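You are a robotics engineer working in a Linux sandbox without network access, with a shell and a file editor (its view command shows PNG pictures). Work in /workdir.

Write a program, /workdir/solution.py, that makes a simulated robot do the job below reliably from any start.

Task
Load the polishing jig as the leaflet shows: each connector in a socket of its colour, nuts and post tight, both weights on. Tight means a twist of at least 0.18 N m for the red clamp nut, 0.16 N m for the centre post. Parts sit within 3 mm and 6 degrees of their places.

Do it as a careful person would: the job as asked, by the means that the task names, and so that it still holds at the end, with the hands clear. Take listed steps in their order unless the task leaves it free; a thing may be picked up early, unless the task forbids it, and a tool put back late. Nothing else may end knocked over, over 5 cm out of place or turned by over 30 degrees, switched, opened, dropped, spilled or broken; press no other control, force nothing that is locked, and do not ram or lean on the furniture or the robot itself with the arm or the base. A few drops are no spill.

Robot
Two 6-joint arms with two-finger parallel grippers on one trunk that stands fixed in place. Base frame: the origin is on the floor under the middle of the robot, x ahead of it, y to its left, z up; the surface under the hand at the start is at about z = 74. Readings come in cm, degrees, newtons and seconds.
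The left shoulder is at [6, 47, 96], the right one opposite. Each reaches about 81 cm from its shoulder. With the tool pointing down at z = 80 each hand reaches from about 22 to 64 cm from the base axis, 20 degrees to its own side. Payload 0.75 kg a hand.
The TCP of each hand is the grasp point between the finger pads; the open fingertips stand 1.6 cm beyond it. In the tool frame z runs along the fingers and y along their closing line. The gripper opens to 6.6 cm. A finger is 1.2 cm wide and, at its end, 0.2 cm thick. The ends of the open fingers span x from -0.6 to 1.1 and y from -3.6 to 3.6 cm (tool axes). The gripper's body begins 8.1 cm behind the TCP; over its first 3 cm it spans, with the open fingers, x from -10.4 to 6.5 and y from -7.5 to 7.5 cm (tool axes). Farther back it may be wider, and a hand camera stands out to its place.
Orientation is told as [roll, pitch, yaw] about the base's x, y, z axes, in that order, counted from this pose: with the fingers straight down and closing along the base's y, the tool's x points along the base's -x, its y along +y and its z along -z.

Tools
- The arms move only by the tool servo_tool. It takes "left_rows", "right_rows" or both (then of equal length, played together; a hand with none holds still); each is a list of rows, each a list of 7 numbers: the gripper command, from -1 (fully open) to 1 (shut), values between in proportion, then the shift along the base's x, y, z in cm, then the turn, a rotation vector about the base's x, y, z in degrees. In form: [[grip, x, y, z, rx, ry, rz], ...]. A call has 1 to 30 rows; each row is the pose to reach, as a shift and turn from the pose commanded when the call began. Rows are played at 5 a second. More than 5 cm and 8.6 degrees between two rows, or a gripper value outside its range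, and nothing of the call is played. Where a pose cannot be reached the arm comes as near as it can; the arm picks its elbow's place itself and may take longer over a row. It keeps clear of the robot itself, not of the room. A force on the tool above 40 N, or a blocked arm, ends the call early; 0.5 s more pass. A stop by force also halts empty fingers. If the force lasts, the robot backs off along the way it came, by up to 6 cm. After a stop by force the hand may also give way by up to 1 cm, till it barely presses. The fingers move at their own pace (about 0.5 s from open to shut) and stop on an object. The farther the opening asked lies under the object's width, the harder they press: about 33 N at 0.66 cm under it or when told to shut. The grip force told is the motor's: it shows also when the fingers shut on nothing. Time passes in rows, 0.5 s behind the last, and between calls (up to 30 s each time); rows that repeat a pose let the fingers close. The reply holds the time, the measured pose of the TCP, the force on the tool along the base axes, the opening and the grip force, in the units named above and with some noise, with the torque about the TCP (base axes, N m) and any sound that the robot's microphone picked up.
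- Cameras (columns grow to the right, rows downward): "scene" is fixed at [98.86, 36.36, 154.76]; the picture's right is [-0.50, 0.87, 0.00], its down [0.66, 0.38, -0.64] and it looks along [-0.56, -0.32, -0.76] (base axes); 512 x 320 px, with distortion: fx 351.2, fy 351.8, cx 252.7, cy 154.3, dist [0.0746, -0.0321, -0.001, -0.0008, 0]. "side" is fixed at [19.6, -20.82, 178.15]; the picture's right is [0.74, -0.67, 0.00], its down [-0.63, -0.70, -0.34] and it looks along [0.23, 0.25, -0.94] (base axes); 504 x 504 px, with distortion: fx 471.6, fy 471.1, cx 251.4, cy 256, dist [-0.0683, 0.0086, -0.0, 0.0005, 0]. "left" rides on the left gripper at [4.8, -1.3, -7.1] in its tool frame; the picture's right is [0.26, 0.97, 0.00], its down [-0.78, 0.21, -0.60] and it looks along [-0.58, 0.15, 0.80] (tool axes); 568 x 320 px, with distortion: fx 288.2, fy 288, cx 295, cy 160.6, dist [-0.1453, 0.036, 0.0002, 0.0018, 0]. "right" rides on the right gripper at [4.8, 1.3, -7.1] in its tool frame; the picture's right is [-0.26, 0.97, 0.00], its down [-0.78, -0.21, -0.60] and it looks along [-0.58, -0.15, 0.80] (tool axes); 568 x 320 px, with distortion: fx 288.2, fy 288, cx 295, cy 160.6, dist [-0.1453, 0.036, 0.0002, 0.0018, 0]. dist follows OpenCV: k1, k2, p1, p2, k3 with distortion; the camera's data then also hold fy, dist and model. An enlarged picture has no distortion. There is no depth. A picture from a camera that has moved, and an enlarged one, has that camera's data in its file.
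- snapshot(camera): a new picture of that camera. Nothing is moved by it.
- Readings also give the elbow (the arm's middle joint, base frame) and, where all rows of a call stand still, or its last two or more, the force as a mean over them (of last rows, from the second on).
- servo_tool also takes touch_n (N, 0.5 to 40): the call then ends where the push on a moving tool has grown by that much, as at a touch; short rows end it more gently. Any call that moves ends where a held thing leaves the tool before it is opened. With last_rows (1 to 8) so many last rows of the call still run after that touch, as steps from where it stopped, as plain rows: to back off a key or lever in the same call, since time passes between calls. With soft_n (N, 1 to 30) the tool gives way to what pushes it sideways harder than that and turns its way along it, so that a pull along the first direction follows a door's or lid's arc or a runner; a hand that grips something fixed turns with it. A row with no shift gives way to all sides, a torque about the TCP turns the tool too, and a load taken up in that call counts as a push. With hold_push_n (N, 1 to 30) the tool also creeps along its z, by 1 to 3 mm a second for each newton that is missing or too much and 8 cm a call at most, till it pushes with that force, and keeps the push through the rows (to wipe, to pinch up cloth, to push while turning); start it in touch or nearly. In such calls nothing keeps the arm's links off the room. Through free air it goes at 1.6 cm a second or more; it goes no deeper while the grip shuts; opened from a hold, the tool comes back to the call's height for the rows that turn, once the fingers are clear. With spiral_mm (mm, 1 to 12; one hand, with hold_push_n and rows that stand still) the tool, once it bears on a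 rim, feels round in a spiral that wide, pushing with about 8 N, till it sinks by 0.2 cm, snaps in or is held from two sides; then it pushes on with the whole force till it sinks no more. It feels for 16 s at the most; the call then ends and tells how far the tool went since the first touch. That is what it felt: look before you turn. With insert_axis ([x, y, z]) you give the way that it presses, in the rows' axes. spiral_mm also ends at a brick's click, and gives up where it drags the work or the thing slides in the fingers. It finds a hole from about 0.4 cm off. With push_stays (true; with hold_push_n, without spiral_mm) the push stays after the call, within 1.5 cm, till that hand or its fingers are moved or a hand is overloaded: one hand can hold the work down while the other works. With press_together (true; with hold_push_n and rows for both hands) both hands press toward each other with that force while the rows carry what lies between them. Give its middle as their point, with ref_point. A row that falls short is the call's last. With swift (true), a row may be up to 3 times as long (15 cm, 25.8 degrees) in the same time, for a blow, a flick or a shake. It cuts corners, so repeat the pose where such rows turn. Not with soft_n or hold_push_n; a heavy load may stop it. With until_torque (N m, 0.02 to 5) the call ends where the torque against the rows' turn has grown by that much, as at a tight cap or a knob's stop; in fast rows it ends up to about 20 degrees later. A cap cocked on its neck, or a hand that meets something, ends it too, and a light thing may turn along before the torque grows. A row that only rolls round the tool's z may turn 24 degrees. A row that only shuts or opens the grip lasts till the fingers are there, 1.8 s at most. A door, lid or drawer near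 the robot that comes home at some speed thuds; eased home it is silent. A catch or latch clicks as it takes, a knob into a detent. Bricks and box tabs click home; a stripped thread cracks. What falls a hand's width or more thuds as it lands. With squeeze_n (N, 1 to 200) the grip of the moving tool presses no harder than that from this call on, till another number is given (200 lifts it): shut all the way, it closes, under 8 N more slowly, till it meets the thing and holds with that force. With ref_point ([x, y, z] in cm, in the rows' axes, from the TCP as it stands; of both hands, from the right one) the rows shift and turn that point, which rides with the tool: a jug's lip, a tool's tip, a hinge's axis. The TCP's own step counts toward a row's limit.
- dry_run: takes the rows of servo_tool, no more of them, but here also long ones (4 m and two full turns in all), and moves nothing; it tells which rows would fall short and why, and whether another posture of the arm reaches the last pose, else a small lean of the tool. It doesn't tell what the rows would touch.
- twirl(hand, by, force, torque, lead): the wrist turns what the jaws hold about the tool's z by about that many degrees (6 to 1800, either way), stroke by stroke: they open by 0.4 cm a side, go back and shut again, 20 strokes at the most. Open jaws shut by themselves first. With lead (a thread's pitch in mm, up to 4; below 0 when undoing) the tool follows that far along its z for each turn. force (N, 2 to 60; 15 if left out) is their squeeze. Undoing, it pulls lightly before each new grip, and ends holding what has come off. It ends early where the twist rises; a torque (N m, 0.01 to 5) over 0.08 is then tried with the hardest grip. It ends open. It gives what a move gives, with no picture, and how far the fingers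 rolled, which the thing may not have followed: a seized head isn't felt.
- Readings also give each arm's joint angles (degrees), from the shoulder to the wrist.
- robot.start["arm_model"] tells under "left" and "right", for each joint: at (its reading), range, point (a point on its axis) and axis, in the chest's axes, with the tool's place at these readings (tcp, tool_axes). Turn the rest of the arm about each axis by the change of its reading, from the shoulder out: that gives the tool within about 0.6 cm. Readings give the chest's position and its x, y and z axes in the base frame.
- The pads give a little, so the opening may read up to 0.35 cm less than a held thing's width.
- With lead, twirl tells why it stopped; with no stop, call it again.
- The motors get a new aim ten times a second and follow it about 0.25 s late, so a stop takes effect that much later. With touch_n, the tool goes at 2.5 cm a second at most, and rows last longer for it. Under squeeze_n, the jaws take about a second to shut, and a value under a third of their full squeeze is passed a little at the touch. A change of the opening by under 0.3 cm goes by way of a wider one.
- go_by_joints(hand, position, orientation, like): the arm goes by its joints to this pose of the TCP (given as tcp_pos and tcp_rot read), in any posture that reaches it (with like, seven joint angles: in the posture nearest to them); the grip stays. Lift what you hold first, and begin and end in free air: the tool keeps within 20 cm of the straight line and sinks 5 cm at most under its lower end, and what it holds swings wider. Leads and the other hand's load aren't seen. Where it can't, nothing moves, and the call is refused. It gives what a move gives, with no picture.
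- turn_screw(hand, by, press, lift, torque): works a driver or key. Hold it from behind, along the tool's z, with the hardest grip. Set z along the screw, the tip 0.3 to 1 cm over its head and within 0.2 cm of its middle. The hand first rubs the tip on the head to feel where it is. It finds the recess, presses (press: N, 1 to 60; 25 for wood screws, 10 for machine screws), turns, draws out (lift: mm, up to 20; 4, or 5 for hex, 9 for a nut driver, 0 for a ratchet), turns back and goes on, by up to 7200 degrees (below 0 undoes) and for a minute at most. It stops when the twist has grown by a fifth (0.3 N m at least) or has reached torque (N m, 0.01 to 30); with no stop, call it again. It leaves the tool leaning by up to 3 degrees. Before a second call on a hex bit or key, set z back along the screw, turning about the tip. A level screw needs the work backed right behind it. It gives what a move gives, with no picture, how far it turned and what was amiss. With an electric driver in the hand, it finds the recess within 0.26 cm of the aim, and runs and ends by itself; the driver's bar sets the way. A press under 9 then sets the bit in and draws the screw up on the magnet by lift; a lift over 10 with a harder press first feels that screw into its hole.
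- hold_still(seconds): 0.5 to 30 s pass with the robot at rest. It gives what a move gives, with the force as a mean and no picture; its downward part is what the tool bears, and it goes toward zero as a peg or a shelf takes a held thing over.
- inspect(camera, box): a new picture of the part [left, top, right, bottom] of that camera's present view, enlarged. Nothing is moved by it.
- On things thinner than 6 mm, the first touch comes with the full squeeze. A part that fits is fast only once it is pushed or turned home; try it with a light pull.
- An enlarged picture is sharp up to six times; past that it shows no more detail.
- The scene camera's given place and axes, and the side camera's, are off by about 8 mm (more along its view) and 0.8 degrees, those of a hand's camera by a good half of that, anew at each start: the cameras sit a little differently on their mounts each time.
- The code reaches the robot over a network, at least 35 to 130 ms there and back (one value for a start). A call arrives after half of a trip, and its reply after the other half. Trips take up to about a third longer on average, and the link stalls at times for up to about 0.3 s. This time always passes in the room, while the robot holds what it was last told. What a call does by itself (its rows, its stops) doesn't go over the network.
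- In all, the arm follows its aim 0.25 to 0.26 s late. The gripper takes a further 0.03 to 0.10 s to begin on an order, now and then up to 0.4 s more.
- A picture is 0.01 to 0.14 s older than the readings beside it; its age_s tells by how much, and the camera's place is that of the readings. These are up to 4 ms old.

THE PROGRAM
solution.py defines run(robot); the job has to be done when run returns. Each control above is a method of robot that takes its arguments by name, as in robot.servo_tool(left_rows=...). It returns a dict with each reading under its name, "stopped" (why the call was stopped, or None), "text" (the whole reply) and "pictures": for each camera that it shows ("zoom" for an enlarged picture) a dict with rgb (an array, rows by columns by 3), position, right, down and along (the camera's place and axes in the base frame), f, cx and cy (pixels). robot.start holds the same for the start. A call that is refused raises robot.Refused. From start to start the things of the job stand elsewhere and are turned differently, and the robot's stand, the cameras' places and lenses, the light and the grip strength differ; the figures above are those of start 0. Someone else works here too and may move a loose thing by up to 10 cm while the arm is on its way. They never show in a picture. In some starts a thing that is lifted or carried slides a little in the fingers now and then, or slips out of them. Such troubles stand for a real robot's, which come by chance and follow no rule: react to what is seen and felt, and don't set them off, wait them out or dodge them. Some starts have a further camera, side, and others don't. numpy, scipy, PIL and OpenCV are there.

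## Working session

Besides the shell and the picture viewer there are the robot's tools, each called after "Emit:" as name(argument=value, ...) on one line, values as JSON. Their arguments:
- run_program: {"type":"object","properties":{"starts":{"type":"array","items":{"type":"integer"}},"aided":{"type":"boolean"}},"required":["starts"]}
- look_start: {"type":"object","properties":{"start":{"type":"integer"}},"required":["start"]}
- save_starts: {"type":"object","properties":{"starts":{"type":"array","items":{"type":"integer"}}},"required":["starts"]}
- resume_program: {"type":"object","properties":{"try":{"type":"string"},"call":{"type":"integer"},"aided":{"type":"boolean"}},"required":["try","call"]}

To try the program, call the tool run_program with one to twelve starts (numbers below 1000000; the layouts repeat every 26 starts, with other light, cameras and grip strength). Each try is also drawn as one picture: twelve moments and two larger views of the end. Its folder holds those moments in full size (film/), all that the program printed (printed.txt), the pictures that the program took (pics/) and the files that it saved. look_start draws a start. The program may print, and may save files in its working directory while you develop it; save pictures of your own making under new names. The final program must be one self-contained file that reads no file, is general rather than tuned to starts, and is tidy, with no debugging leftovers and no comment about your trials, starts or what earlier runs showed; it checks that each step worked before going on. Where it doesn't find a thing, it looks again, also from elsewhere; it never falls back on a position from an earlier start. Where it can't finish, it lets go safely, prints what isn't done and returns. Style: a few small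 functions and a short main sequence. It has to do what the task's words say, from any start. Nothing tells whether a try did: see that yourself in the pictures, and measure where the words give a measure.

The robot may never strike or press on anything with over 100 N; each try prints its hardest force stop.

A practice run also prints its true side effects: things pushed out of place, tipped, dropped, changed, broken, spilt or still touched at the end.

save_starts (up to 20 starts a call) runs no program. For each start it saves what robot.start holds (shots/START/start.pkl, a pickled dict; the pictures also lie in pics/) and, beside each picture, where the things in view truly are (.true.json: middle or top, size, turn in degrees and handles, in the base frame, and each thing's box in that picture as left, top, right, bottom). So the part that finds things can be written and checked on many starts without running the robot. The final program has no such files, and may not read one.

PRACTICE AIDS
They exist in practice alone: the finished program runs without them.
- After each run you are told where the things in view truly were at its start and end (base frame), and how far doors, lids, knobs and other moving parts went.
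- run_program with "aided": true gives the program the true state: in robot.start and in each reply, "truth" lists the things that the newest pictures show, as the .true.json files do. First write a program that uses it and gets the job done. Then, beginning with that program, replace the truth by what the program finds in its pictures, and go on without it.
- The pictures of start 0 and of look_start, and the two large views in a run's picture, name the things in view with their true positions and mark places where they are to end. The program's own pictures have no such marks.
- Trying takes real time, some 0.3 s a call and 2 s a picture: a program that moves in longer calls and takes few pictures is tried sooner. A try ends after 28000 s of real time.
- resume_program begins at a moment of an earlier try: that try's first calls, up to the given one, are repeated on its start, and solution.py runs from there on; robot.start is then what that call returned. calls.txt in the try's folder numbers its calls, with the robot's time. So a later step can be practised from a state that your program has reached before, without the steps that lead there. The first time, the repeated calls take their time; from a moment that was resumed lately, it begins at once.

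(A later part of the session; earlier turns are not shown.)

View /workdir/tmp/m.png

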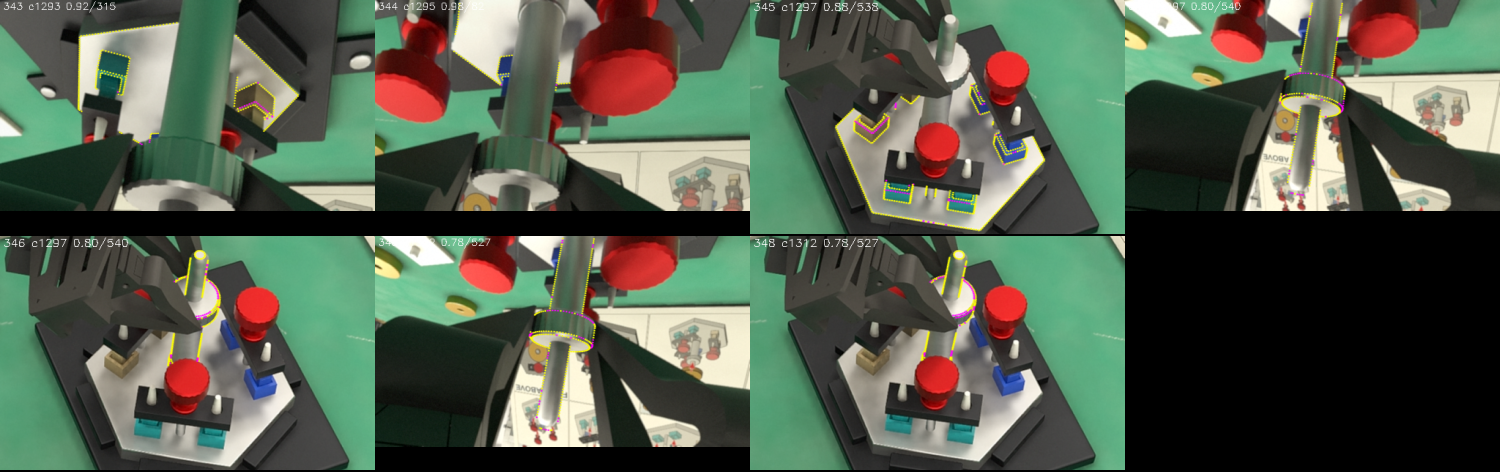

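```bash
cd /workdir; wc -l src/*.py; cat src/a_geo.py src/b_models.py src/c_vision.py
```

```text
  207 src/a_geo.py
  122 src/b_models.py
  195 src/c_vision.py
  160 src/d_arm.py
  168 src/e_eye.py
  174 src/f_plan.py
   89 src/g_move.py
  254 src/h_survey.py
  281 src/i_skills.py
  114 src/j_main.py
 1764 total
"""Loads the polishing jig: connectors, clamp bars, nuts, centre post, ring weights.

Lengths are in cm, angles in degrees; poses are 4 x 4 matrices in the base frame.
"""
from contextlib import suppress
from functools import cache
from itertools import product

import cv2
import numpy as np
from scipy.spatial import ConvexHull, cKDTree
from scipy.spatial.transform import Rotation

TABLE = 74.0
UP = np.array([0.0, 0.0, 1.0])


# ---------------------------------------------------------------- poses

def pose(place=(0, 0, 0), turn=(0, 0, 0)):
    """The pose at a place, turned by a rotation vector."""
    T = np.eye(4)
    T[:3, :3] = cv2.Rodrigues(np.radians(np.asarray(turn, float)))[0]
    T[:3, 3] = place
    return T


def spin(axis, angle):
    """Turns about axis 0, 1 or 2, for one angle or an array of them."""
    a = np.radians(angle)
    i, j = (axis + 1) % 3, (axis + 2) % 3
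    T = np.broadcast_to(np.eye(4), np.shape(a) + (4, 4)).copy()
    T[..., i, i] = T[..., j, j] = np.cos(a)
    T[..., j, i], T[..., i, j] = np.sin(a), -np.sin(a)
    return T


def inv(T):
    return np.linalg.inv(T)


def norm(v):
    return np.linalg.norm(v, axis=-1)


def unit(v):
    return v / (norm(v)[..., None] + 1e-12)


def carry(T, points):
    """Points as one pose or an array of poses puts them."""
    points = np.asarray(points, float)
    return points @ np.swapaxes(T[..., :3, :3], -1, -2) + (T[..., None, :3, 3] if T.ndim > 2 else T[:3, 3])


def raised(T, height):
    return pose(UP * height) @ T


def nudge(T, step):
    """T shifted by step[:3] and turned about its own origin by step[3:], both along the base's axes."""
    out = pose(turn=step[3:]) @ T
    out[:3, 3] = T[:3, 3] + step[:3]
    return out


def gap(A, B):
    """The step that nudges B into A."""
    turn = Rotation.from_matrix(A[..., :3, :3] @ np.swapaxes(B[..., :3, :3], -1, -2)).as_rotvec(degrees=True)
    return np.concatenate([A[..., :3, 3] - B[..., :3, 3], turn], axis=-1)


def lever(arm):
    """Maps a small step about one point to the same step about a point that far from it."""
    M = np.eye(6)
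    M[:3, 3:] = np.radians(np.cross(np.eye(3), arm).T)
    return M


def spread(*sigmas):
    return np.diag(np.square(np.array(sigmas, float)))


def heading_of(v):
    return np.degrees(np.arctan2(v[1], v[0]))


def tilt_of(T):
    return np.degrees(np.arccos(np.clip(T[..., 2, 2], -1, 1)))


# ---------------------------------------------------------------- shapes

class Shape:
    """Convex solids with colours, and points along the edges that a camera can find."""

    def __init__(self, pitch=0.12):
        self.pitch = pitch
        self.planes, self.firsts, self.colours = np.zeros((0, 4)), [], np.zeros((0, 3))
        self.edges, self.rounds, self.skin = np.zeros((0, 7)), [], np.zeros((0, 3))

    def along(self, a, b, pitch):
        count = int(np.ceil(norm(b - a) / pitch))
        return a + np.outer((np.arange(count) + 0.5) / count, b - a)

    def outline(self, corners, drawn=False):
        """Edges through the corners; drawn ones lie flat on a face, as the rims of holes do."""
        corners = np.asarray(corners, float)
        for a, b in zip(corners, corners[1:]):
            points = self.along(a, b, self.pitch)
            self.edges = np.r_[self.edges, np.c_[points, np.tile(np.r_[unit(b - a), drawn], (len(points), 1))]]
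        return self

    def circle(self, x, y, z, radius, drawn=False):
        a = np.linspace(0, 2 * np.pi, max(int(2 * np.pi * radius / self.pitch), 16), endpoint=False)
        c, s, o = np.cos(a), np.sin(a), np.zeros(len(a))
        self.edges = np.r_[self.edges, np.c_[x + radius * c, y + radius * s, z + o, -s, c, o, o + drawn]]
        return self

    def solid(self, corners, colour, edged=True):
        corners = np.asarray(corners, float)
        hull = ConvexHull(corners)
        planes = hull.equations[np.unique(hull.equations.round(4) + 0.0, axis=0, return_index=True)[1]]
        self.firsts.append(len(self.planes))
        self.planes = np.r_[self.planes, planes]
        self.colours = np.r_[self.colours, np.tile(colour, (len(planes), 1))]
        for i, k in product(range(len(hull.simplices)), range(3)):
            j = hull.neighbors[i, k]
            bend = hull.equations[i, :3] @ hull.equations[j, :3]
            if i < j and bend < 0.99:
                a, b = corners[np.delete(hull.simplices[i], k)]
                self.skin = np.r_[self.skin, [a, b], self.along(a, b, max(0.4, 2 * self.pitch))]
                if edged:
                    self.outline([a, b])
        self.skin = np.unique(self.skin.round(2), axis=0)
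        self.low, self.high = self.skin.min(axis=0), self.skin.max(axis=0)
        return self

    def box(self, size, z0, colour, at=np.eye(4), edged=True):
        x, y, z = size
        return self.solid(carry(at, list(product((-x / 2, x / 2), (-y / 2, y / 2), (z0, z0 + z)))), colour, edged)

    def round(self, r0, z0, r1, z1, colour, x=0.0, y=0.0, rims=(True, True), sides=True):
        """A cylinder or cone that stands along z."""
        a = np.linspace(0, 2 * np.pi, 12 if max(r0, r1) < 0.7 else 20, endpoint=False)
        ends = ((r0, z0), (r1, z1))
        self.solid([(x + r * np.cos(t), y + r * np.sin(t), z) for r, z in ends for t in a], colour, False)
        for (r, z), rim in zip(ends, rims):
            if rim:
                self.circle(x, y, z, r)
        if sides:
            self.rounds.append((x, y, r0, z0, r1, z1))
        return self

    def contour(self, eye):
        """Edge points (place, direction, drawn) as seen from eye, with the flanks of round parts."""
        found = [self.edges]
        for x, y, r0, z0, r1, z1 in self.rounds:
            far = np.hypot(eye[0] - x, eye[1] - y)
            radius = r0 + (r1 - r0) * (eye[2] - z0) / (z1 - z0)
            if far > abs(radius) * 1.1:
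                for side in (-1, 1):
                    t = np.arctan2(eye[1] - y, eye[0] - x) + side * np.arccos(radius / far)
                    a, b = (np.array([x + r * np.cos(t), y + r * np.sin(t), z]) for r, z in ((r0, z0), (r1, z1)))
                    points = self.along(a, b, self.pitch)
                    found.append(np.c_[points, np.tile(np.r_[unit(b - a), 0], (len(points), 1))])
        return np.concatenate(found)

    def cast(self, eye, rays):
        """For each ray from eye: how far along it the shape is met (inf for never), and on which plane."""
        slope = (rays @ self.planes[:, :3].T).astype(np.float32)
        slope[slope == 0] = 1e-9
        t = -(self.planes @ np.r_[eye, 1]).astype(np.float32) / slope
        entering = np.where(slope < 0, t, -np.inf)
        enter = np.maximum.reduceat(entering, self.firsts, axis=1)
        leave = np.minimum.reduceat(np.where(slope > 0, t, np.inf), self.firsts, axis=1)
        depth = np.where((enter < leave) & (enter > 0), enter, np.inf).min(axis=1)
        return depth, (entering == depth[:, None]).argmax(axis=1)

    def clearance(self, points):
        """How far each point lies outside the shape, at least (negative inside)."""
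        outside = np.maximum(self.low - points, points - self.high)
        outside = np.maximum(np.maximum(outside[..., 0], outside[..., 1]), outside[..., 2])
        near = outside < 2
        beyond = points[near] @ self.planes[:, :3].T + self.planes[:, 3]
        outside[near] = np.maximum(np.maximum.reduceat(beyond, self.firsts, axis=1).min(axis=1), outside[near])
        return outside


class Thing:
    """A shape at a pose T. One that has a base moves with it."""

    def __init__(self, shape, T, kind=None, base=None):
        self.shape, self.kind, self.base, self.cleared = shape, kind, base, False
        self.T = T

    @property
    def T(self):
        return self.base.T @ self.local if self.base else self.local

    @T.setter
    def T(self, T):
        self.local = inv(self.base.T) @ T if self.base else T

    def rest_on(self, base):
        T, self.base = self.T, base
        self.T = T


# ---------------------------------------------------------------- the things of the job

GREEN, WHITE = np.array([0.23, 0.5, 0.39]), np.array([0.85, 0.85, 0.83])
BLACK, RED, GOLD = np.array([0.14, 0.14, 0.15]), np.array([0.85, 0.1, 0.1]), np.array([0.9, 0.75, 0.3])
MIRROR = np.full(3, np.nan)
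PLASTIC = {"blue": np.array([0.15, 0.22, 0.8]), "beige": np.array([0.85, 0.73, 0.5]),
           "teal": np.array([0.1, 0.62, 0.62])}

PLATE_TOP = TABLE + 2.2
STATIONS = {colour: spin(2, 120 * k) @ pose((3.8, 0, 0)) @ spin(2, 90) for k, colour in enumerate(PLASTIC)}
SOCKETS = [pose((x, 0, 0)) for x in (-1.9, 1.9)]
HOLDERS = [pose((x, y, 0.6)) for x, y in product((-3.6, 0, 3.6), (-2, 2))]


def rectangle(x, y, z):
    return np.array([(-x, -y, z), (x, -y, z), (x, y, z), (-x, y, z), (-x, -y, z)]) * [0.5, 0.5, 1]


def jig_shape():
    """The plate in its nest; the origin is the middle of its top, with the blue station along x."""
    rim = [carry(spin(2, a), (6.4, 0, 0)) for a in range(30, 391, 60)]
    shape = Shape(0.15).solid([p - UP * z for p in rim[:6] for z in (0, 1.2)], WHITE, False).outline(rim)
    shape.box((15, 15, 1), -2.2, BLACK, edged=False).box((2.4, 19.6, 0.7), -2.2, BLACK, edged=False)
    for colour, station in STATIONS.items():
        for socket in SOCKETS:
            shape.box((1.57, 1.41, 1.1), 0, PLASTIC[colour], station @ socket)
            shape.outline(carry(station @ socket, rectangle(1.19, 1.03, 1.1)), drawn=True)
        x, y = station[:2, 3]
        shape.round(0.28, 0, 0.28, 3.78, MIRROR, x, y, (False, False)).circle(x, y, 3.87, 0.2, drawn=True)
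    return shape.round(0.39, 0, 0.39, 0.5, MIRROR, rims=(False, False))


def rack_shape():
    shape = Shape(0.15).box((12.3, 8.9, 0.6), 0, WHITE)
    for holder in HOLDERS:
        shape.box((1.62, 1.45, 0.8), 0, WHITE * 0.9, holder)
    return shape


def connector_shape(colour):
    shape = Shape(0.07).box((0.917, 0.755, 1.27), 0, colour).box((0.981, 0.811, 1.186), 1.27, colour)
    shape.round(0.265, 2.456, 0.265, 3.27, MIRROR, rims=(False, False))
    shape.round(0.265, 3.27, 0.154, 4.59, MIRROR, rims=(False, False))
    return shape.round(0.154, 4.59, 0.154, 4.6, WHITE, rims=(False, True), sides=False)


def bar_shape():
    shape = Shape(0.1).box((5.6, 1.8, 0.8), 0, BLACK)
    for (x, radius), z in product(((-1.9, 0.345), (0, 0.375), (1.9, 0.345)), (0, 0.8)):
        shape.circle(x, 0, z, radius, drawn=True)
    return shape


def nut_shape():
    shape = Shape(0.09).round(0.79, 0.02, 0.79, 0.22, RED).round(0.54, 0.22, 0.54, 1.87, RED, rims=(False, False))
    return shape.round(1.28, 1.87, 1.28, 2.8, RED).round(1.28, 2.8, 1.2, 2.9, RED, rims=(False, True), sides=False)


def post_shape():
    shape = Shape(0.12).round(0.89, 0, 0.89, 1.07, MIRROR).round(0.89, 1.07, 0.8, 1.22, MIRROR, rims=(False, True))
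    shape.round(0.8, 1.22, 0.8, 6.66, MIRROR, rims=(False, False)).round(1.49, 6.66, 1.49, 7.58, MIRROR)
    shape.round(1.49, 7.58, 1.38, 7.68, WHITE, rims=(False, True), sides=False)
    shape.round(0.48, 7.68, 0.48, 11.25, MIRROR, rims=(False, False))
    return shape.round(0.48, 11.25, 0.28, 11.6, MIRROR, rims=(False, True), sides=False)


def weight_shape():
    shape = Shape(0.14).round(2.39, 0.06, 2.39, 1.32, MIRROR, rims=(True, False))
    shape.round(2.39, 1.32, 2.33, 1.4, GOLD, rims=(False, True), sides=False)
    return shape.circle(0, 0, 1.4, 0.61, drawn=True).circle(0, 0, 0, 0.61, drawn=True)


def board_shape(length, width, pins):
    shape = Shape(0.2).box((length, width, 0.6), 0, WHITE)
    for x, radius, top in pins:
        shape.round(radius, 0.6, radius, top, WHITE, x, rims=(False, False), sides=False)
    return shape


def leaflet_shape():
    """The sheet and its prop; the origin is the middle of its lower edge."""
    face = [(15, -21, 26.6), (0, -21, 0), (0, 21, 0), (15, 21, 26.6)]
    return Shape(0.4).solid(face + [(19, y, z) for _, y, z in face], WHITE, False).outline(face)


STAND = Thing(Shape(0.5).box((30, 130, 10), 0, BLACK), pose((5, 0, TABLE)), "stand")
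SHAPES = {"jig": jig_shape(), "leaflet": leaflet_shape(), "rack": rack_shape(),
          "nut rest": board_shape(16.4, 4.8, [(x, 0.25, 1.3) for x in (-5.8, 0, 5.8)]),
          "post rest": board_shape(5, 5, [(0, 0.35, 1.6)]),
          "bar": bar_shape(), "nut": nut_shape(), "post": post_shape(), "weight": weight_shape(),
          **{name: connector_shape(colour) for name, colour in PLASTIC.items()}}


# ---------------------------------------------------------------- the gripper, in its tool frame

OPEN = 6.6
TIP = np.array([0.34, 0, 1.55])


@cache
def jaws(opening):
    """Both fingers at an opening, which is best rounded to a tenth of a millimetre."""
    tip = np.array([(x, y, TIP[2]) for x in (-0.17, 0.85) for y in (0, 0.16)])
    root = np.array([(-2.35, 0.605, -5.65), (-2.35, 3.0, -5.65), (1.97, 0.437, -3.65), (1.97, 2.27, -3.65)])
    slide = np.array([(x, y, z) for y in (0.5, 2.7)
                      for x, z in ((-2.4, -7.5), (-2.4, -5.6), (2, -3.65), (3.05, -4.8), (3.05, -5.8), (2, -7.5))])
    shape = Shape(0.08)
    for side in (-1, 1):
        ends, starts, carriage = ((part + (0, opening / 2, 0)) * (1, side, 1) for part in (tip, root, slide))
        shape.solid(np.r_[ends, starts], BLACK, False).solid(carriage, BLACK, False).outline(ends[[0, 2, 3, 1]])
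        for k in (0, 2, 3):
            shape.outline([ends[k], ends[k] + (starts[k] - ends[k]) * 3.5 / (ends[k, 2] - starts[k, 2])])
    return shape


def palm_shape(side):
    """Rail, wrist and both cameras."""
    shape = Shape(0.3).box((4.4, 15, 3.2), -10.6, BLACK, edged=False).box((6.5, 7, 13), -23, BLACK, edged=False)
    shape.box((5, 4.6, 4.4), -13.8, BLACK, pose((-7.9, 0, 0)), False)
    return shape.box((4.6, 2.2, 2.2), -8.8, BLACK, pose((4.3, 1.4 * side, 0)), False)


# ---------------------------------------------------------------- pictures

SHADE = 0.5


class View:
    """An undistorted picture with the pose of its camera (x right, y down, z along)."""

    def __init__(self, picture, T=None):
        self.rgb = picture["rgb"].astype(np.float32) / 255
        self.f, self.centre = picture["f"], np.array([picture["cx"], picture["cy"]])
        self.size = np.array(self.rgb.shape[1::-1])
        self.T = camera_pose(picture) if T is None else T
        self.blurs = {}

    def project(self, points):
        local = carry(inv(self.T), points)
        return self.centre + self.f * local[..., :2] / np.maximum(local[..., 2:], 0.1)

    def rays(self, pixels):
        flat = (np.asarray(pixels, float) - self.centre) / self.f
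        return np.concatenate([flat, np.ones_like(flat[..., :1])], axis=-1) @ self.T[:3, :3].T

    def on_level(self, pixels, z):
        rays = self.rays(pixels)
        return self.T[:3, 3] + rays * ((z - self.T[2, 3]) / np.minimum(rays[..., 2:], -1e-3))

    def holds(self, pixels, margin=3):
        return ((pixels > margin) & (pixels < self.size - 1 - margin)).all(axis=-1)

    def colours(self, pixels, blur):
        """Colours at a two-dimensional array of pixels."""
        if blur not in self.blurs:
            self.blurs[blur] = cv2.GaussianBlur(self.rgb, (0, 0), blur)
        return cv2.remap(self.blurs[blur], pixels.astype(np.float32), None, cv2.INTER_LINEAR,
                         borderMode=cv2.BORDER_REPLICATE)


def camera_pose(picture):
    T = pose(picture["position"])
    T[:3, :3] = Rotation.from_matrix(np.c_[picture["right"], picture["down"], picture["along"]]).as_matrix()
    return T


def render(view, things, pixels):
    """Depth, expected colour and index of the thing (-1 for the table) at these pixels."""
    rays, eye = view.rays(pixels), view.T[:3, 3]
    depth, colour, which = np.full(len(rays), np.inf), np.tile(GREEN, (len(rays), 1)), np.full(len(rays), -1)
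    for index, thing in enumerate(things):
        shape, T = thing.shape, thing.T
        middle, radius = carry(T, (shape.low + shape.high) / 2), norm(shape.high - shape.low) / 2
        near = np.flatnonzero(norm(np.cross(unit(rays), middle - eye)) < radius)
        if len(near):
            far, plane = shape.cast(carry(inv(T), eye), rays[near] @ T[:3, :3])
            front = far < depth[near]
            near, plane = near[front], plane[front]
            light = 0.55 + 0.45 * np.clip(shape.planes[plane, :3] @ T[2, :3], -0.4, 1)
            depth[near], colour[near], which[near] = far[front], shape.colours[plane] * light[:, None], index
    return depth, colour, which


class Edges:
    """The edge points of a shape at T that a view should show, and the step in colour expected across each."""

    def __init__(self, view, shape, T, others, most=500):
        found = shape.contour(carry(inv(T), view.T[:3, 3]))
        world = carry(T, found[:, :3])
        pixels = view.project(world)
        tangent = view.project(world + 0.01 * found[:, 3:6] @ T[:3, :3].T) - pixels
        depth = carry(inv(view.T), world)[:, 2]
        keep = np.flatnonzero(view.holds(pixels) & (depth > 2) & (norm(tangent) * depth / view.f > 0.002))
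        if len(keep) > 3 * most:
            keep = keep[np.linspace(0, len(keep) - 1, 3 * most).astype(int)]
        bodies = [Thing(shape, T), *others]
        keep = keep[render(view, bodies, pixels[keep])[0] > depth[keep] - 0.08]
        normal = unit(tangent[keep]) @ [[0, 1], [-1, 0]]
        reach = np.maximum(1.5, 0.05 * view.f / depth[keep])[:, None]
        sides = [render(view, bodies, pixels[keep] + side * reach * normal) for side in (-1, 1)]
        step = sides[1][1] - sides[0][1]
        drawn = found[keep, 6] > 0
        good = (drawn | ~(norm(step) < 0.04)) & np.all([(s[2] < 1) | (s[0] > depth[keep]) for s in sides], axis=0)
        self.blind = (drawn | np.isnan(step[:, 0]))[good]
        before, after = (np.nan_to_num(side[1][good]) for side in sides)
        self.steps = np.stack([unit(after - before), 0.85 * unit(after - SHADE * before),
                               0.85 * unit(SHADE * after - before)], axis=-1).astype(np.float32)
        self.outward = ((sides[0][2] == 0) * 1.0 - (sides[1][2] == 0))[good]
        self.view, self.ray = view, T[:3, 3] - view.T[:3, 3]
        self.pixels, self.normal = pixels[keep[good]], normal[good]
        self.moves = self.jacobian(world[keep[good]], T[:3, 3])

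    def jacobian(self, points, origin):
        """How far each point moves in the picture (right, down) for a small step of the pose."""
        local, axes = carry(inv(self.view.T), points), self.view.T[:3, :3].T
        by_shift = (axes[:2] - (local[:, :2] / local[:, 2:])[:, :, None] * axes[2]) * (self.view.f / local[:, 2:, None])
        return np.concatenate([by_shift, np.radians(np.cross((points - origin)[:, None], by_shift))], axis=2)

    def match(self, steps, some=slice(None)):
        """How well steps in colour (point, sample, channel) agree with the expected ones."""
        size = np.sqrt(np.einsum("psc,psc->ps", steps, steps)) + 1e-6
        along = np.maximum((steps @ self.steps[some]).max(axis=-1), 0)
        return np.where(self.blind[some, None], 0.7 * size, along * along / size)

    def seek(self, reach):
        """Find, so many pixels along each point's normal at most, the likeliest edge: its offset and strength."""
        stride = max(reach / 10, 0.5)
        offsets = np.arange(-12, 13) * stride
        line = self.pixels[:, None] + offsets[:, None] * self.normal[:, None]
        aside = 1.2 * (self.normal @ [[0, 1], [-1, 0]])[:, None]
        colours = sum(self.view.colours(line + k * aside, max(0.7, round(stride * 0.7, 1))) for k in (-1, 0, 1)) / 3
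        score = self.match(colours[:, 4:] - colours[:, :-4])
        peak = (score[:, 1:-1] >= score[:, :-2]) & (score[:, 1:-1] >= score[:, 2:])
        best = (peak * np.sqrt(score[:, 1:-1]) * np.exp(-0.7 * (offsets[3:-3] / reach) ** 2)).argmax(axis=1)
        a, b, c = (score[np.arange(len(score)), best + k] for k in range(3))
        shift = np.clip(0.5 * (a - c) / np.minimum(a - 2 * b + c, -1e-6), -0.5, 0.5)
        self.reach, self.offset, self.strength = reach, offsets[best + 3] + shift * stride, b * peak.any(axis=1)
        self.slopes = np.einsum("pi,pik->pk", self.normal, self.moves)

    def vote(self, step, width):
        """The normal equations of the edges that agree with a step, allowing that blur swells or shrinks an outline."""
        trust = np.clip(self.strength / 0.08 - 0.2, 0, 1) * min(1, 60 / len(self.offset)) / (0.15 + self.reach / 8) ** 2
        weight = trust / (1 + ((self.offset - self.slopes @ step) / (width * max(self.reach, 2.5))) ** 2) ** 2
        columns = np.c_[self.slopes, self.offset, self.outward]
        sums = columns.T * weight @ columns
        sums -= np.outer(sums[7], sums[7]) / (sums[7, 7] + 4)
        return sums[:6, :6], sums[:6, 6]

    def found(self, step):
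        """Which points lie on an edge after a step."""
        close = max(1.2, 0.03 * self.view.f / norm(self.ray))
        return (np.abs(self.offset - self.slopes @ step) < close) & (self.strength > 0.025)


class Fit:
    """A shape's pose T as some views show it, the doubt that is left, and the share of its edges found (score)."""

    def __init__(self, views, shape, guess, doubt, others=(), start=None, reaches=(12, 8, 5, 3, 2)):
        self.T, self.score, self.count = guess if start is None else start, 0.0, 0
        prior = inv(doubt + 1e-8 * np.eye(6))
        for reach in reaches:
            seen = [Edges(view, shape, self.T, others) for view in views]
            seen = [edges for edges in seen if len(edges.pixels) >= 12]
            if not seen:
                self.score = 0.0
                return
            scales = np.array([edges.view.f / norm(edges.ray) for edges in seen])
            for edges, scale in zip(seen, scales / scales.max()):
                edges.seek(max(2, reach * scale))
            step, pull = np.zeros(6), prior @ gap(guess, self.T)
            for width in (1, 0.7, 0.5, 0.35, 0.3, 0.3):
                info, push = map(sum, zip(*(edges.vote(step, width) for edges in seen)))
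                step = np.linalg.solve(info + prior, push + pull)
            found = np.concatenate([edges.found(step) for edges in seen])
            self.T, self.doubt, self.count, self.score = nudge(self.T, step), inv(info + prior), len(found), found.mean()


def search(view, shape, guess, doubt, others=(), keep=3):
    """Poses within the doubt about a guess at which the picture looks most like the shape."""
    edges = Edges(view, shape, guess, others, 200)
    if len(edges.pixels) < 12:
        return []
    some = np.linspace(0, len(edges.pixels) - 1, 110).astype(int)
    root = np.linalg.cholesky(doubt + 1e-8 * np.eye(6))
    pixels, moves, normal = edges.pixels[some], edges.moves[some] @ root, edges.normal[some, None]
    _, sizes, axes = np.linalg.svd(moves.reshape(-1, 6) / np.sqrt(len(some)), full_matrices=False)
    rng = np.random.default_rng(0)
    tries = np.r_[np.zeros((1, 6)), rng.normal(size=(2500, 6))]
    for width in np.clip(sizes[0] / 4, 2, min(12, max(2, np.ptp(pixels, axis=0).min() / 6))) * np.array([1, .7, .5]):
        at = pixels[:, None] + (moves @ tries.T).transpose(0, 2, 1)
        sides = [view.colours(at + k * max(width, 1.5) * normal, round(max(width * 0.6, 0.7), 1)) for k in (-1, 1)]
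        score = np.sqrt(np.minimum(edges.match(sides[1] - sides[0], some), 0.4)).mean(axis=0)
        best = tries[np.argsort(0.002 * (tries ** 2).sum(axis=1) - score)[:40]]
        scatter = rng.normal(size=(1200, 6)) * np.minimum(0.7 * width / (sizes + 1e-6), 0.6)
        tries = np.r_[best, np.repeat(best, 30, axis=0) + scatter @ axes]
    chosen = []
    for one in best:
        if all(norm((one - other) @ axes.T * sizes) > 6 for other in chosen):
            chosen.append(one)
    return [nudge(guess, root @ one) for one in chosen[:keep]]


def find(views, shape, guess, doubt, others=(), enough=0.85, loose=None):
    """The best fit of a shape within the doubt about a guess; with more doubt (loose) if that fits far better."""
    best = Fit(views, shape, guess, doubt, others)
    for view in views:
        for start in search(view, shape, guess, doubt, others) if best.score < enough else ():
            fit = Fit(views, shape, guess, doubt, others, start, (8, 5, 3, 2))
            if fit.score * np.sqrt(fit.count) > best.score * np.sqrt(best.count):
                best = fit
    if loose is not None and best.score < 0.78:
        wide = find(views, shape, guess, doubt + loose, others)
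        if wide.score > best.score + 0.1:
            return wide
    return best
```

```bash
cd /workdir; cat src/d_arm.py src/e_eye.py
```

```text
# ---------------------------------------------------------------- the arms

class Trouble(Exception):
    """A step did not work."""


DOWN = np.diag([-1.0, 1, -1, 1])
RANGES = np.array([(-120, 120), (-50, 69.3), (14, 160), (-150, 150), (13, 115), (-168, 168)])
SETS = np.array(list(product((0, 1), repeat=6)))
JITTER = np.array([0.07, 0.17, 0.17, 0.03, 0.03, 0.03])
LEARNING = np.array([0.2, 0.5, 0.3, 0.05, 0.1, 0.05])


class Linkage:
    """An arm's geometry. Its errors are six joint offsets, two link lengths, the tool's pose and the foot's."""

    SIGMAS = np.array([1.0, 1.0, 1.0, 2, 2, 2, 0.2, 0.2, 0.12, 0.12, 0.2, 0.3, 0.7, 0.3, 4, 4, 0.4, 0.5, 0.5, 4])

    def __init__(self, side, errors=np.zeros(20)):
        self.errors, self.offsets = errors, errors[:6]
        self.signs = np.array([side, 1, 1, side, 1, side])
        self.upper, self.fore = np.array([5.955, 0, 30 + errors[6]]), 30 + errors[7]
        self.hand = pose((0, 0, 19.97)) @ pose(errors[8:11], errors[11:14])
        self.foot = pose(errors[14:17] + (6, -47 * side, 96), errors[17:])

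    def frames(self, joints):
        """The forearm's frame at the wrist, and the tool's."""
        q = np.moveaxis((joints + self.offsets) * self.signs, -1, 0)
        elbow = self.foot @ spin(2, q[0]) @ spin(1, q[1]) @ pose(self.upper) @ spin(1, q[2])
        wrist = elbow @ pose((0, 0, self.fore)) @ spin(2, q[3])
        return wrist, wrist @ spin(1, q[4]) @ spin(2, q[5]) @ self.hand

    def tool(self, joints):
        return self.frames(joints)[1]

    def joints(self, tool):
        """Joint angles for tool poses; a pose out of reach gives an elbow angle outside its range."""
        T = inv(self.foot) @ tool @ inv(self.hand)
        x, y, z = np.moveaxis(T[..., :3, 3], -1, 0)
        upper, crank = norm(self.upper), np.arctan2(self.upper[0], self.upper[2])
        bend = np.arccos(np.clip((x * x + y * y + z * z - upper ** 2 - self.fore ** 2) / (2 * upper * self.fore), -1, 1))
        rise = np.arctan2(np.hypot(x, y), z) - np.arctan2(self.fore * np.sin(bend), upper + self.fore * np.cos(bend))
        waist, shoulder, elbow = np.degrees([np.arctan2(y, x), rise - crank, bend + crank])
        M = spin(1, -shoulder - elbow) @ spin(2, -waist) @ T
        wrist = np.degrees([np.arctan2(M[..., 1, 2], M[..., 0, 2]), np.arccos(np.clip(M[..., 2, 2], -1, 1)),
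                            np.arctan2(M[..., 2, 1], -M[..., 2, 0])])
        return np.stack([waist, shoulder, elbow, *wrist], axis=-1) * self.signs - self.offsets

    def room(self, tool):
        """How many degrees the joint nearest to a limit has left at these poses."""
        q = self.joints(tool)
        return np.minimum(q - RANGES[:, 0], RANGES[:, 1] - q).min(axis=-1)


class Arm:
    """One arm: what it is told (aim), what it reads (joints), and where its tool truly is."""

    def __init__(self, robot, name):
        self.robot, self.name, self.side = robot, name, 1 if name == "right" else -1
        self.told, self.true = Linkage(self.side), Linkage(self.side)
        self.palm = palm_shape(self.side)
        self.lags = np.array([[-0.13, -1.95, -0.9, -0.1, -0.27, -0.15], [0.15, -0.25, -0.1, 0.1, -0.03, 0.15]])
        self.heading, self.grip = np.zeros(6, int), -1.0
        self.read(robot.start)
        self.aim = self.joints

    def read(self, reply):
        T = pose(reply[self.name + "_tcp_pos"])
        T[:3, :3] = Rotation.from_euler("xyz", reply[self.name + "_tcp_rot"], degrees=True).as_matrix()
        self.joints, self.opening = self.told.joints(T @ DOWN), reply[self.name + "_opening"]
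        self.reply = reply

    def order(self, control, **arguments):
        try:
            self.read(getattr(self.robot, control)(**arguments))
        except self.robot.Refused as refusal:
            raise Trouble(f"a move was refused ({refusal})") from None

    @property
    def tool(self):
        return self.true.tool(self.joints)

    def swing(self, joints):
        """Go by the joints, through free air; afterwards the aim is known for sure."""
        T = self.told.tool(joints)
        angles = Rotation.from_matrix((T @ DOWN)[:3, :3]).as_euler("xyz", degrees=True)
        self.order("go_by_joints", hand=self.name, position=T[:3, 3].tolist(), orientation=angles.tolist(),
                   like=np.insert(joints, 2, 0).tolist())
        self.aim = joints

    def play(self, aims):
        """Send joint aims as rows, with more rows between any two that lie too far apart."""
        rows = []
        for a, b in zip([self.aim, *aims], aims):
            step = gap(self.told.tool(b), self.told.tool(a))
            count = int(max(norm(step[:3]) / 4.2, norm(step[3:]) / 7.5, np.abs(b - a).max() / 12)) + 1
            rows += list(np.linspace(a, b, count + 1)[1:])
        while rows:
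            steps = gap(self.told.tool(np.array(rows[:30])), self.told.tool(self.aim))
            count = np.append(norm(steps[:, 3:]) > 75, True).argmax()
            self.order("servo_tool", **{self.name + "_rows": np.insert(steps[:count], 0, self.grip, axis=1).tolist()})
            self.aim, rows = rows[count - 1], rows[count:]
            if self.reply["stopped"]:
                self.aim = self.joints + self.lags.mean(axis=0)
                raise Trouble("the arm was " + self.reply["stopped"])

    def lag(self, joints, heading):
        """How far the aim must lead each joint to keep it moving down (0) or up (1) its range."""
        lag = self.lags[heading, range(6)]
        lag[1] -= 0.022 * np.clip(joints[1], 0, 45) * (heading[1] == 0)
        return lag

    def follow(self, path):
        """Move through joint angles, one row each, with the aim leading by what friction holds back."""
        aims, last = [], self.joints
        for joints in path:
            moving = np.abs(joints - last) > 0.1
            self.heading = np.where(moving, joints > last, self.heading)
            last = np.where(moving, joints, last)
            aims.append(np.minimum(joints + self.lag(joints, self.heading), RANGES[:, 1] + 0.6))
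        self.play(aims)

    def trim(self, goal, point, slack, pressing=False):
        """One small move toward a tool pose, by only those joints whose jitter is worth it. Tells if any was."""
        here = self.tool @ point
        moves = gap(self.true.tool(self.joints + 0.01 * np.eye(6)) @ point, here).T / 0.01 / slack[:, None]
        miss = gap(goal @ point, here) / slack
        sets = SETS[SETS[:, 1] >= pressing]
        A = moves * sets[:, None]
        steps = np.linalg.solve(A.transpose(0, 2, 1) @ A + 0.05 * np.eye(6), (miss @ A)[..., None])
        best = (norm((A @ steps)[..., 0] - miss) ** 2 + sets @ (norm(moves.T) * JITTER) ** 2).argmin()
        used, target = sets[best] > 0, self.joints + steps[best, :, 0]
        if not used.any():
            return False
        self.heading = np.where(used, target > self.joints, self.heading)
        lead, back = self.lag(target, self.heading), self.lag(target, 1 - self.heading)
        aim = np.minimum(target + np.where(used, lead, (lead + back) / 2), RANGES[:, 1] + 0.6)
        self.play([aim + (self.aim - aim) * k for k in ((0.3, 0.08, 0) if np.abs(aim - self.aim).max() > 0.8 else (0,))])
        if not pressing:
            self.lags[self.heading, range(6)] += LEARNING * used * np.clip(target - self.joints, -0.4, 0.4)
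        return True

    def drift(self):
        """How the tool moves for each degree of the shoulder."""
        return gap(self.true.tool(self.joints + 0.1 * np.eye(6)[1]), self.tool)[:3] / 0.1

    def tap(self, depth):
        """Sink by the shoulder alone, which leaves the other joints stuck, so deep or till something is met."""
        top, least, self.heading[1] = self.tool[2, 3], 0.55, 1
        step = np.eye(6)[1] * 0.15 / -self.drift()[2]
        start = np.where(step > 0, self.joints + self.lag(self.joints, self.heading), self.aim)
        for k in range(1, 14):
            self.play([start + k * step])
            sunk = top - self.tool[2, 3]
            behind = 0.15 * k - sunk
            least = min(least, behind) if sunk > 0.06 else least
            if sunk > depth or behind > least + 0.22:
                return


# ---------------------------------------------------------------- looking

class Camera:
    """Takes enlarged pictures of whatever lies around given points."""

    def __init__(self, robot, name):
        self.robot, self.name = robot, name
        first = robot.start["pictures"][name]
        self.lens = np.array([[first["f"], 0, first["cx"]], [0, first.get("fy", first["f"]), first["cy"]], [0, 0, 1]])
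        self.dist, self.size = np.array(first.get("dist", np.zeros(5)), float), np.array(first["rgb"].shape[1::-1])
        self.T = camera_pose(first)

    def pixels(self, points, T):
        local = carry(inv(T), points)
        flat = np.clip(local[:, :2] / np.maximum(local[:, 2:], 0.5), -1.3, 1.3)
        return cv2.projectPoints(np.insert(flat, 2, 1, axis=1), np.zeros(3), np.zeros(3), self.lens, self.dist)[0][:, 0]

    def shows(self, points, T):
        """The share of the points that a picture from the camera pose T would hold."""
        pixels = self.pixels(points, T)
        return ((pixels > 8) & (pixels < self.size - 8)).all(axis=1).mean()

    def take(self, T, points=None, margin=0.0):
        """A picture of the points, with a margin in cm, or of everything."""
        low, high = np.zeros(2), self.size
        if points is not None:
            pixels = self.pixels(points, T)
            border = margin * self.lens[0, 0] / norm(points.mean(axis=0) - T[:3, 3])
            low = np.clip(pixels.min(axis=0) - border, 0, self.size - 40)
            high = np.clip(pixels.max(axis=0) + border, low + 40, self.size)
        return self.robot.inspect(camera=self.name, box=[int(n) for n in (*low, *high)])["pictures"]["zoom"]


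class Onlooker(Camera):
    """The fixed scene camera. It takes its bearings from the jig in each picture."""

    def __init__(self, robot):
        super().__init__(robot, "scene")
        self.doubt = spread(1.5, 1.5, 0.7, 0.8, 0.8, 2.5)

    def view(self, points, margin=0.0):
        return View(self.take(self.T, points, margin), self.T)

    def body(self):
        return []

    def unsure(self, T):
        return spread(0.3, 0.3, 0.3, 0.5, 0.5, 0.5)

    def views(self, jig, points, things):
        """A new picture of the jig and some points, in a list that is empty if the jig was not made out."""
        view = self.view(np.r_[points, carry(jig.T, jig.shape.edges[:, :3])], 0.3 + 2 * self.doubt[0, 0] ** 0.5)
        fit = find([view], jig.shape, jig.T, self.doubt, [thing for thing in things if thing is not jig], 0.8)
        if fit.score < 0.6 or fit.count < 100:
            return []
        view.T = self.T = jig.T @ inv(fit.T) @ self.T
        self.doubt = spread(0.15, 0.15, 0.1, 0.2, 0.2, 0.6)
        return [view]


class Hand(Arm):
    """An arm with its camera, which teaches it its own errors."""

    def __init__(self, robot, name, onlooker):
        super().__init__(robot, name)
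        self.camera, self.onlooker = Camera(robot, name), onlooker
        self.mount = self.told_mount = inv(self.tool) @ self.camera.T
        self.mounts, self.lessons = [self.told_mount], []
        self.doubt = spread(*Linkage.SIGMAS)
        self.held, self.hold, self.width = None, np.eye(4), 0.0

    def view(self, points=None, margin=0.0):
        """A new picture. The camera's given pose tells the joints of that moment."""
        picture = self.camera.take(self.tool @ self.mount, points, margin)
        self.camera.T = camera_pose(picture)
        self.mounts.append(inv(self.told.tool(self.joints)) @ self.camera.T)
        self.told_mount = nudge(self.told_mount, np.median(gap(np.array(self.mounts), self.told_mount), axis=0))
        self.joints = self.told.joints(self.camera.T @ inv(self.told_mount))
        return View(picture, self.tool @ self.mount)

    def body(self):
        """The fingers, their load and the palm, as things that may hide or hit others."""
        load = [Thing(self.held.shape, self.tool @ self.hold)] if self.held else []
        return [Thing(jaws(round(self.opening, 2)), self.tool), *load, Thing(self.palm, self.tool)]

    def find_mount(self):
        """Where the camera truly sits, from how it sees the open fingers. Tells whether they were found."""
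        shape, tool = jaws(round(self.opening, 2)), self.tool
        view = self.view(carry(tool, shape.edges[:, :3]), 1.5)
        swing = lever(tool[:3, 3] - view.T[:3, 3])
        fit = find([view], shape, self.tool, swing @ spread(0.5, 0.5, 0.6, 0.5, 0.5, 0.5) @ swing.T, enough=1)
        if fit.score > 0.92:
            self.mount = inv(fit.T) @ view.T
        return fit.score > 0.92

    def unsure(self, T):
        """The doubt that the linkage's errors leave about a thing that is seen at T."""
        moved = np.array([Linkage(self.side, self.true.errors + e).tool(self.joints) for e in 0.01 * np.eye(20)])
        slopes = lever(T[:3, 3] - self.tool[:3, 3]) @ gap(moved, self.tool).T / 0.01
        return 2 * slopes @ self.doubt @ slopes.T + spread(0.06, 0.06, 0.06, 0.15, 0.15, 0.15)

    def sight(self, thing, doubt, things, loose=None, views=()):
        """Fit a thing, whose pose has that doubt, to a new picture and any further views."""
        view = self.view(carry(thing.T, thing.shape.edges[:, :3]), 0.7 + 2.5 * np.sqrt(doubt.diagonal()[:3].max()))
        others = [other for other in self.body() + things if other not in (thing, self.held)]
        return find([view, *views], thing.shape, thing.T, doubt, others, loose=loose)

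    def spot(self, thing, doubt, things, loose=None):
        """Correct a thing's pose from a new picture. Tells whether it was there."""
        fit = self.sight(thing, doubt, things, loose)
        if fit.score > 0.55:
            thing.T = fit.T
        return fit.score > 0.55

    def learn(self, fit, jig):
        """Keep this look at the jig as a lesson."""
        trust = inv(fit.doubt + spread(0.02, 0.02, 0.02, 0.05, 0.05, 0.05))
        self.lessons.append((self.camera.T, inv(self.tool) @ fit.T, trust))
        self.refit(jig)

    def refit(self, jig):
        """Fit the linkage's errors to all lessons."""
        cameras, seen, trust = map(np.array, zip(*self.lessons))
        joints, errors = self.told.joints(cameras @ inv(self.told_mount)), self.true.errors
        prior = inv(spread(*Linkage.SIGMAS))
        for turn in range(5):
            misses = np.array([gap(Linkage(self.side, errors + e).tool(joints) @ seen, jig.T)
                               for e in 0.01 * np.eye(21, 20)])
            slopes, miss = (misses[:20] - misses[20]) / 0.01, misses[20]
            weights = trust / (1 + (turn > 1) * np.einsum("ni,nij,nj->n", miss, trust, miss) / 25)[:, None, None]
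            pull = np.einsum("kni,nij->knj", slopes, weights).reshape(20, -1)
            self.doubt = inv(pull @ slopes.reshape(20, -1).T + prior)
            errors = errors - self.doubt @ (pull @ miss.ravel() + prior @ errors)
        self.true = Linkage(self.side, errors)

    def holds(self):
        """Whether the fingers stand as far apart as the load is wide."""
        return abs(self.opening - self.width + 0.12) < 0.2

    def take(self, part):
        """Count a part as the load, which the shut fingers have centred between them."""
        if not self.holds():
            raise Trouble("the fingers missed it")
        part.rest_on(None)
        self.held, self.hold = part, inv(self.tool) @ part.T
        self.hold[1, 3] -= carry(self.hold, GRIPS[part.kind].point)[1]

    def slip(self, *sigmas):
        """The doubt about the load's pose if it may have slid along and turned about the fingertips' axes so far."""
        axes = lever(self.tool[:3, :3] @ (self.hold[:3, 3] - TIP)) @ np.kron(np.eye(2), self.tool[:3, :3])
        return axes @ spread(*sigmas) @ axes.T

    def feel(self, things, jig=None):
        """Correct how the load sits in the fingers from a picture of it, and over the jig from the onlooker's too."""
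        part = self.held
        if not self.holds():
            raise Trouble("it slipped out")
        points = carry(self.tool @ self.hold, part.shape.edges[:, :3])
        views = [self.view(points, 0.8)]
        part.T, others = self.tool @ self.hold, self.body()[::2] + things
        views += self.onlooker.views(jig, points, others) if jig else []
        others.remove(part)
        fit = find(views, part.shape, part.T, self.slip(0.06, 0.04, 0.06, 1.5, 1.5, 1.5), others, 0.7,
                   self.slip(0.3, 0.1, 0.3, 3, 8, 4))
        if fit.score > 0.5:
            part.T, self.hold = fit.T, inv(self.tool) @ fit.T
```

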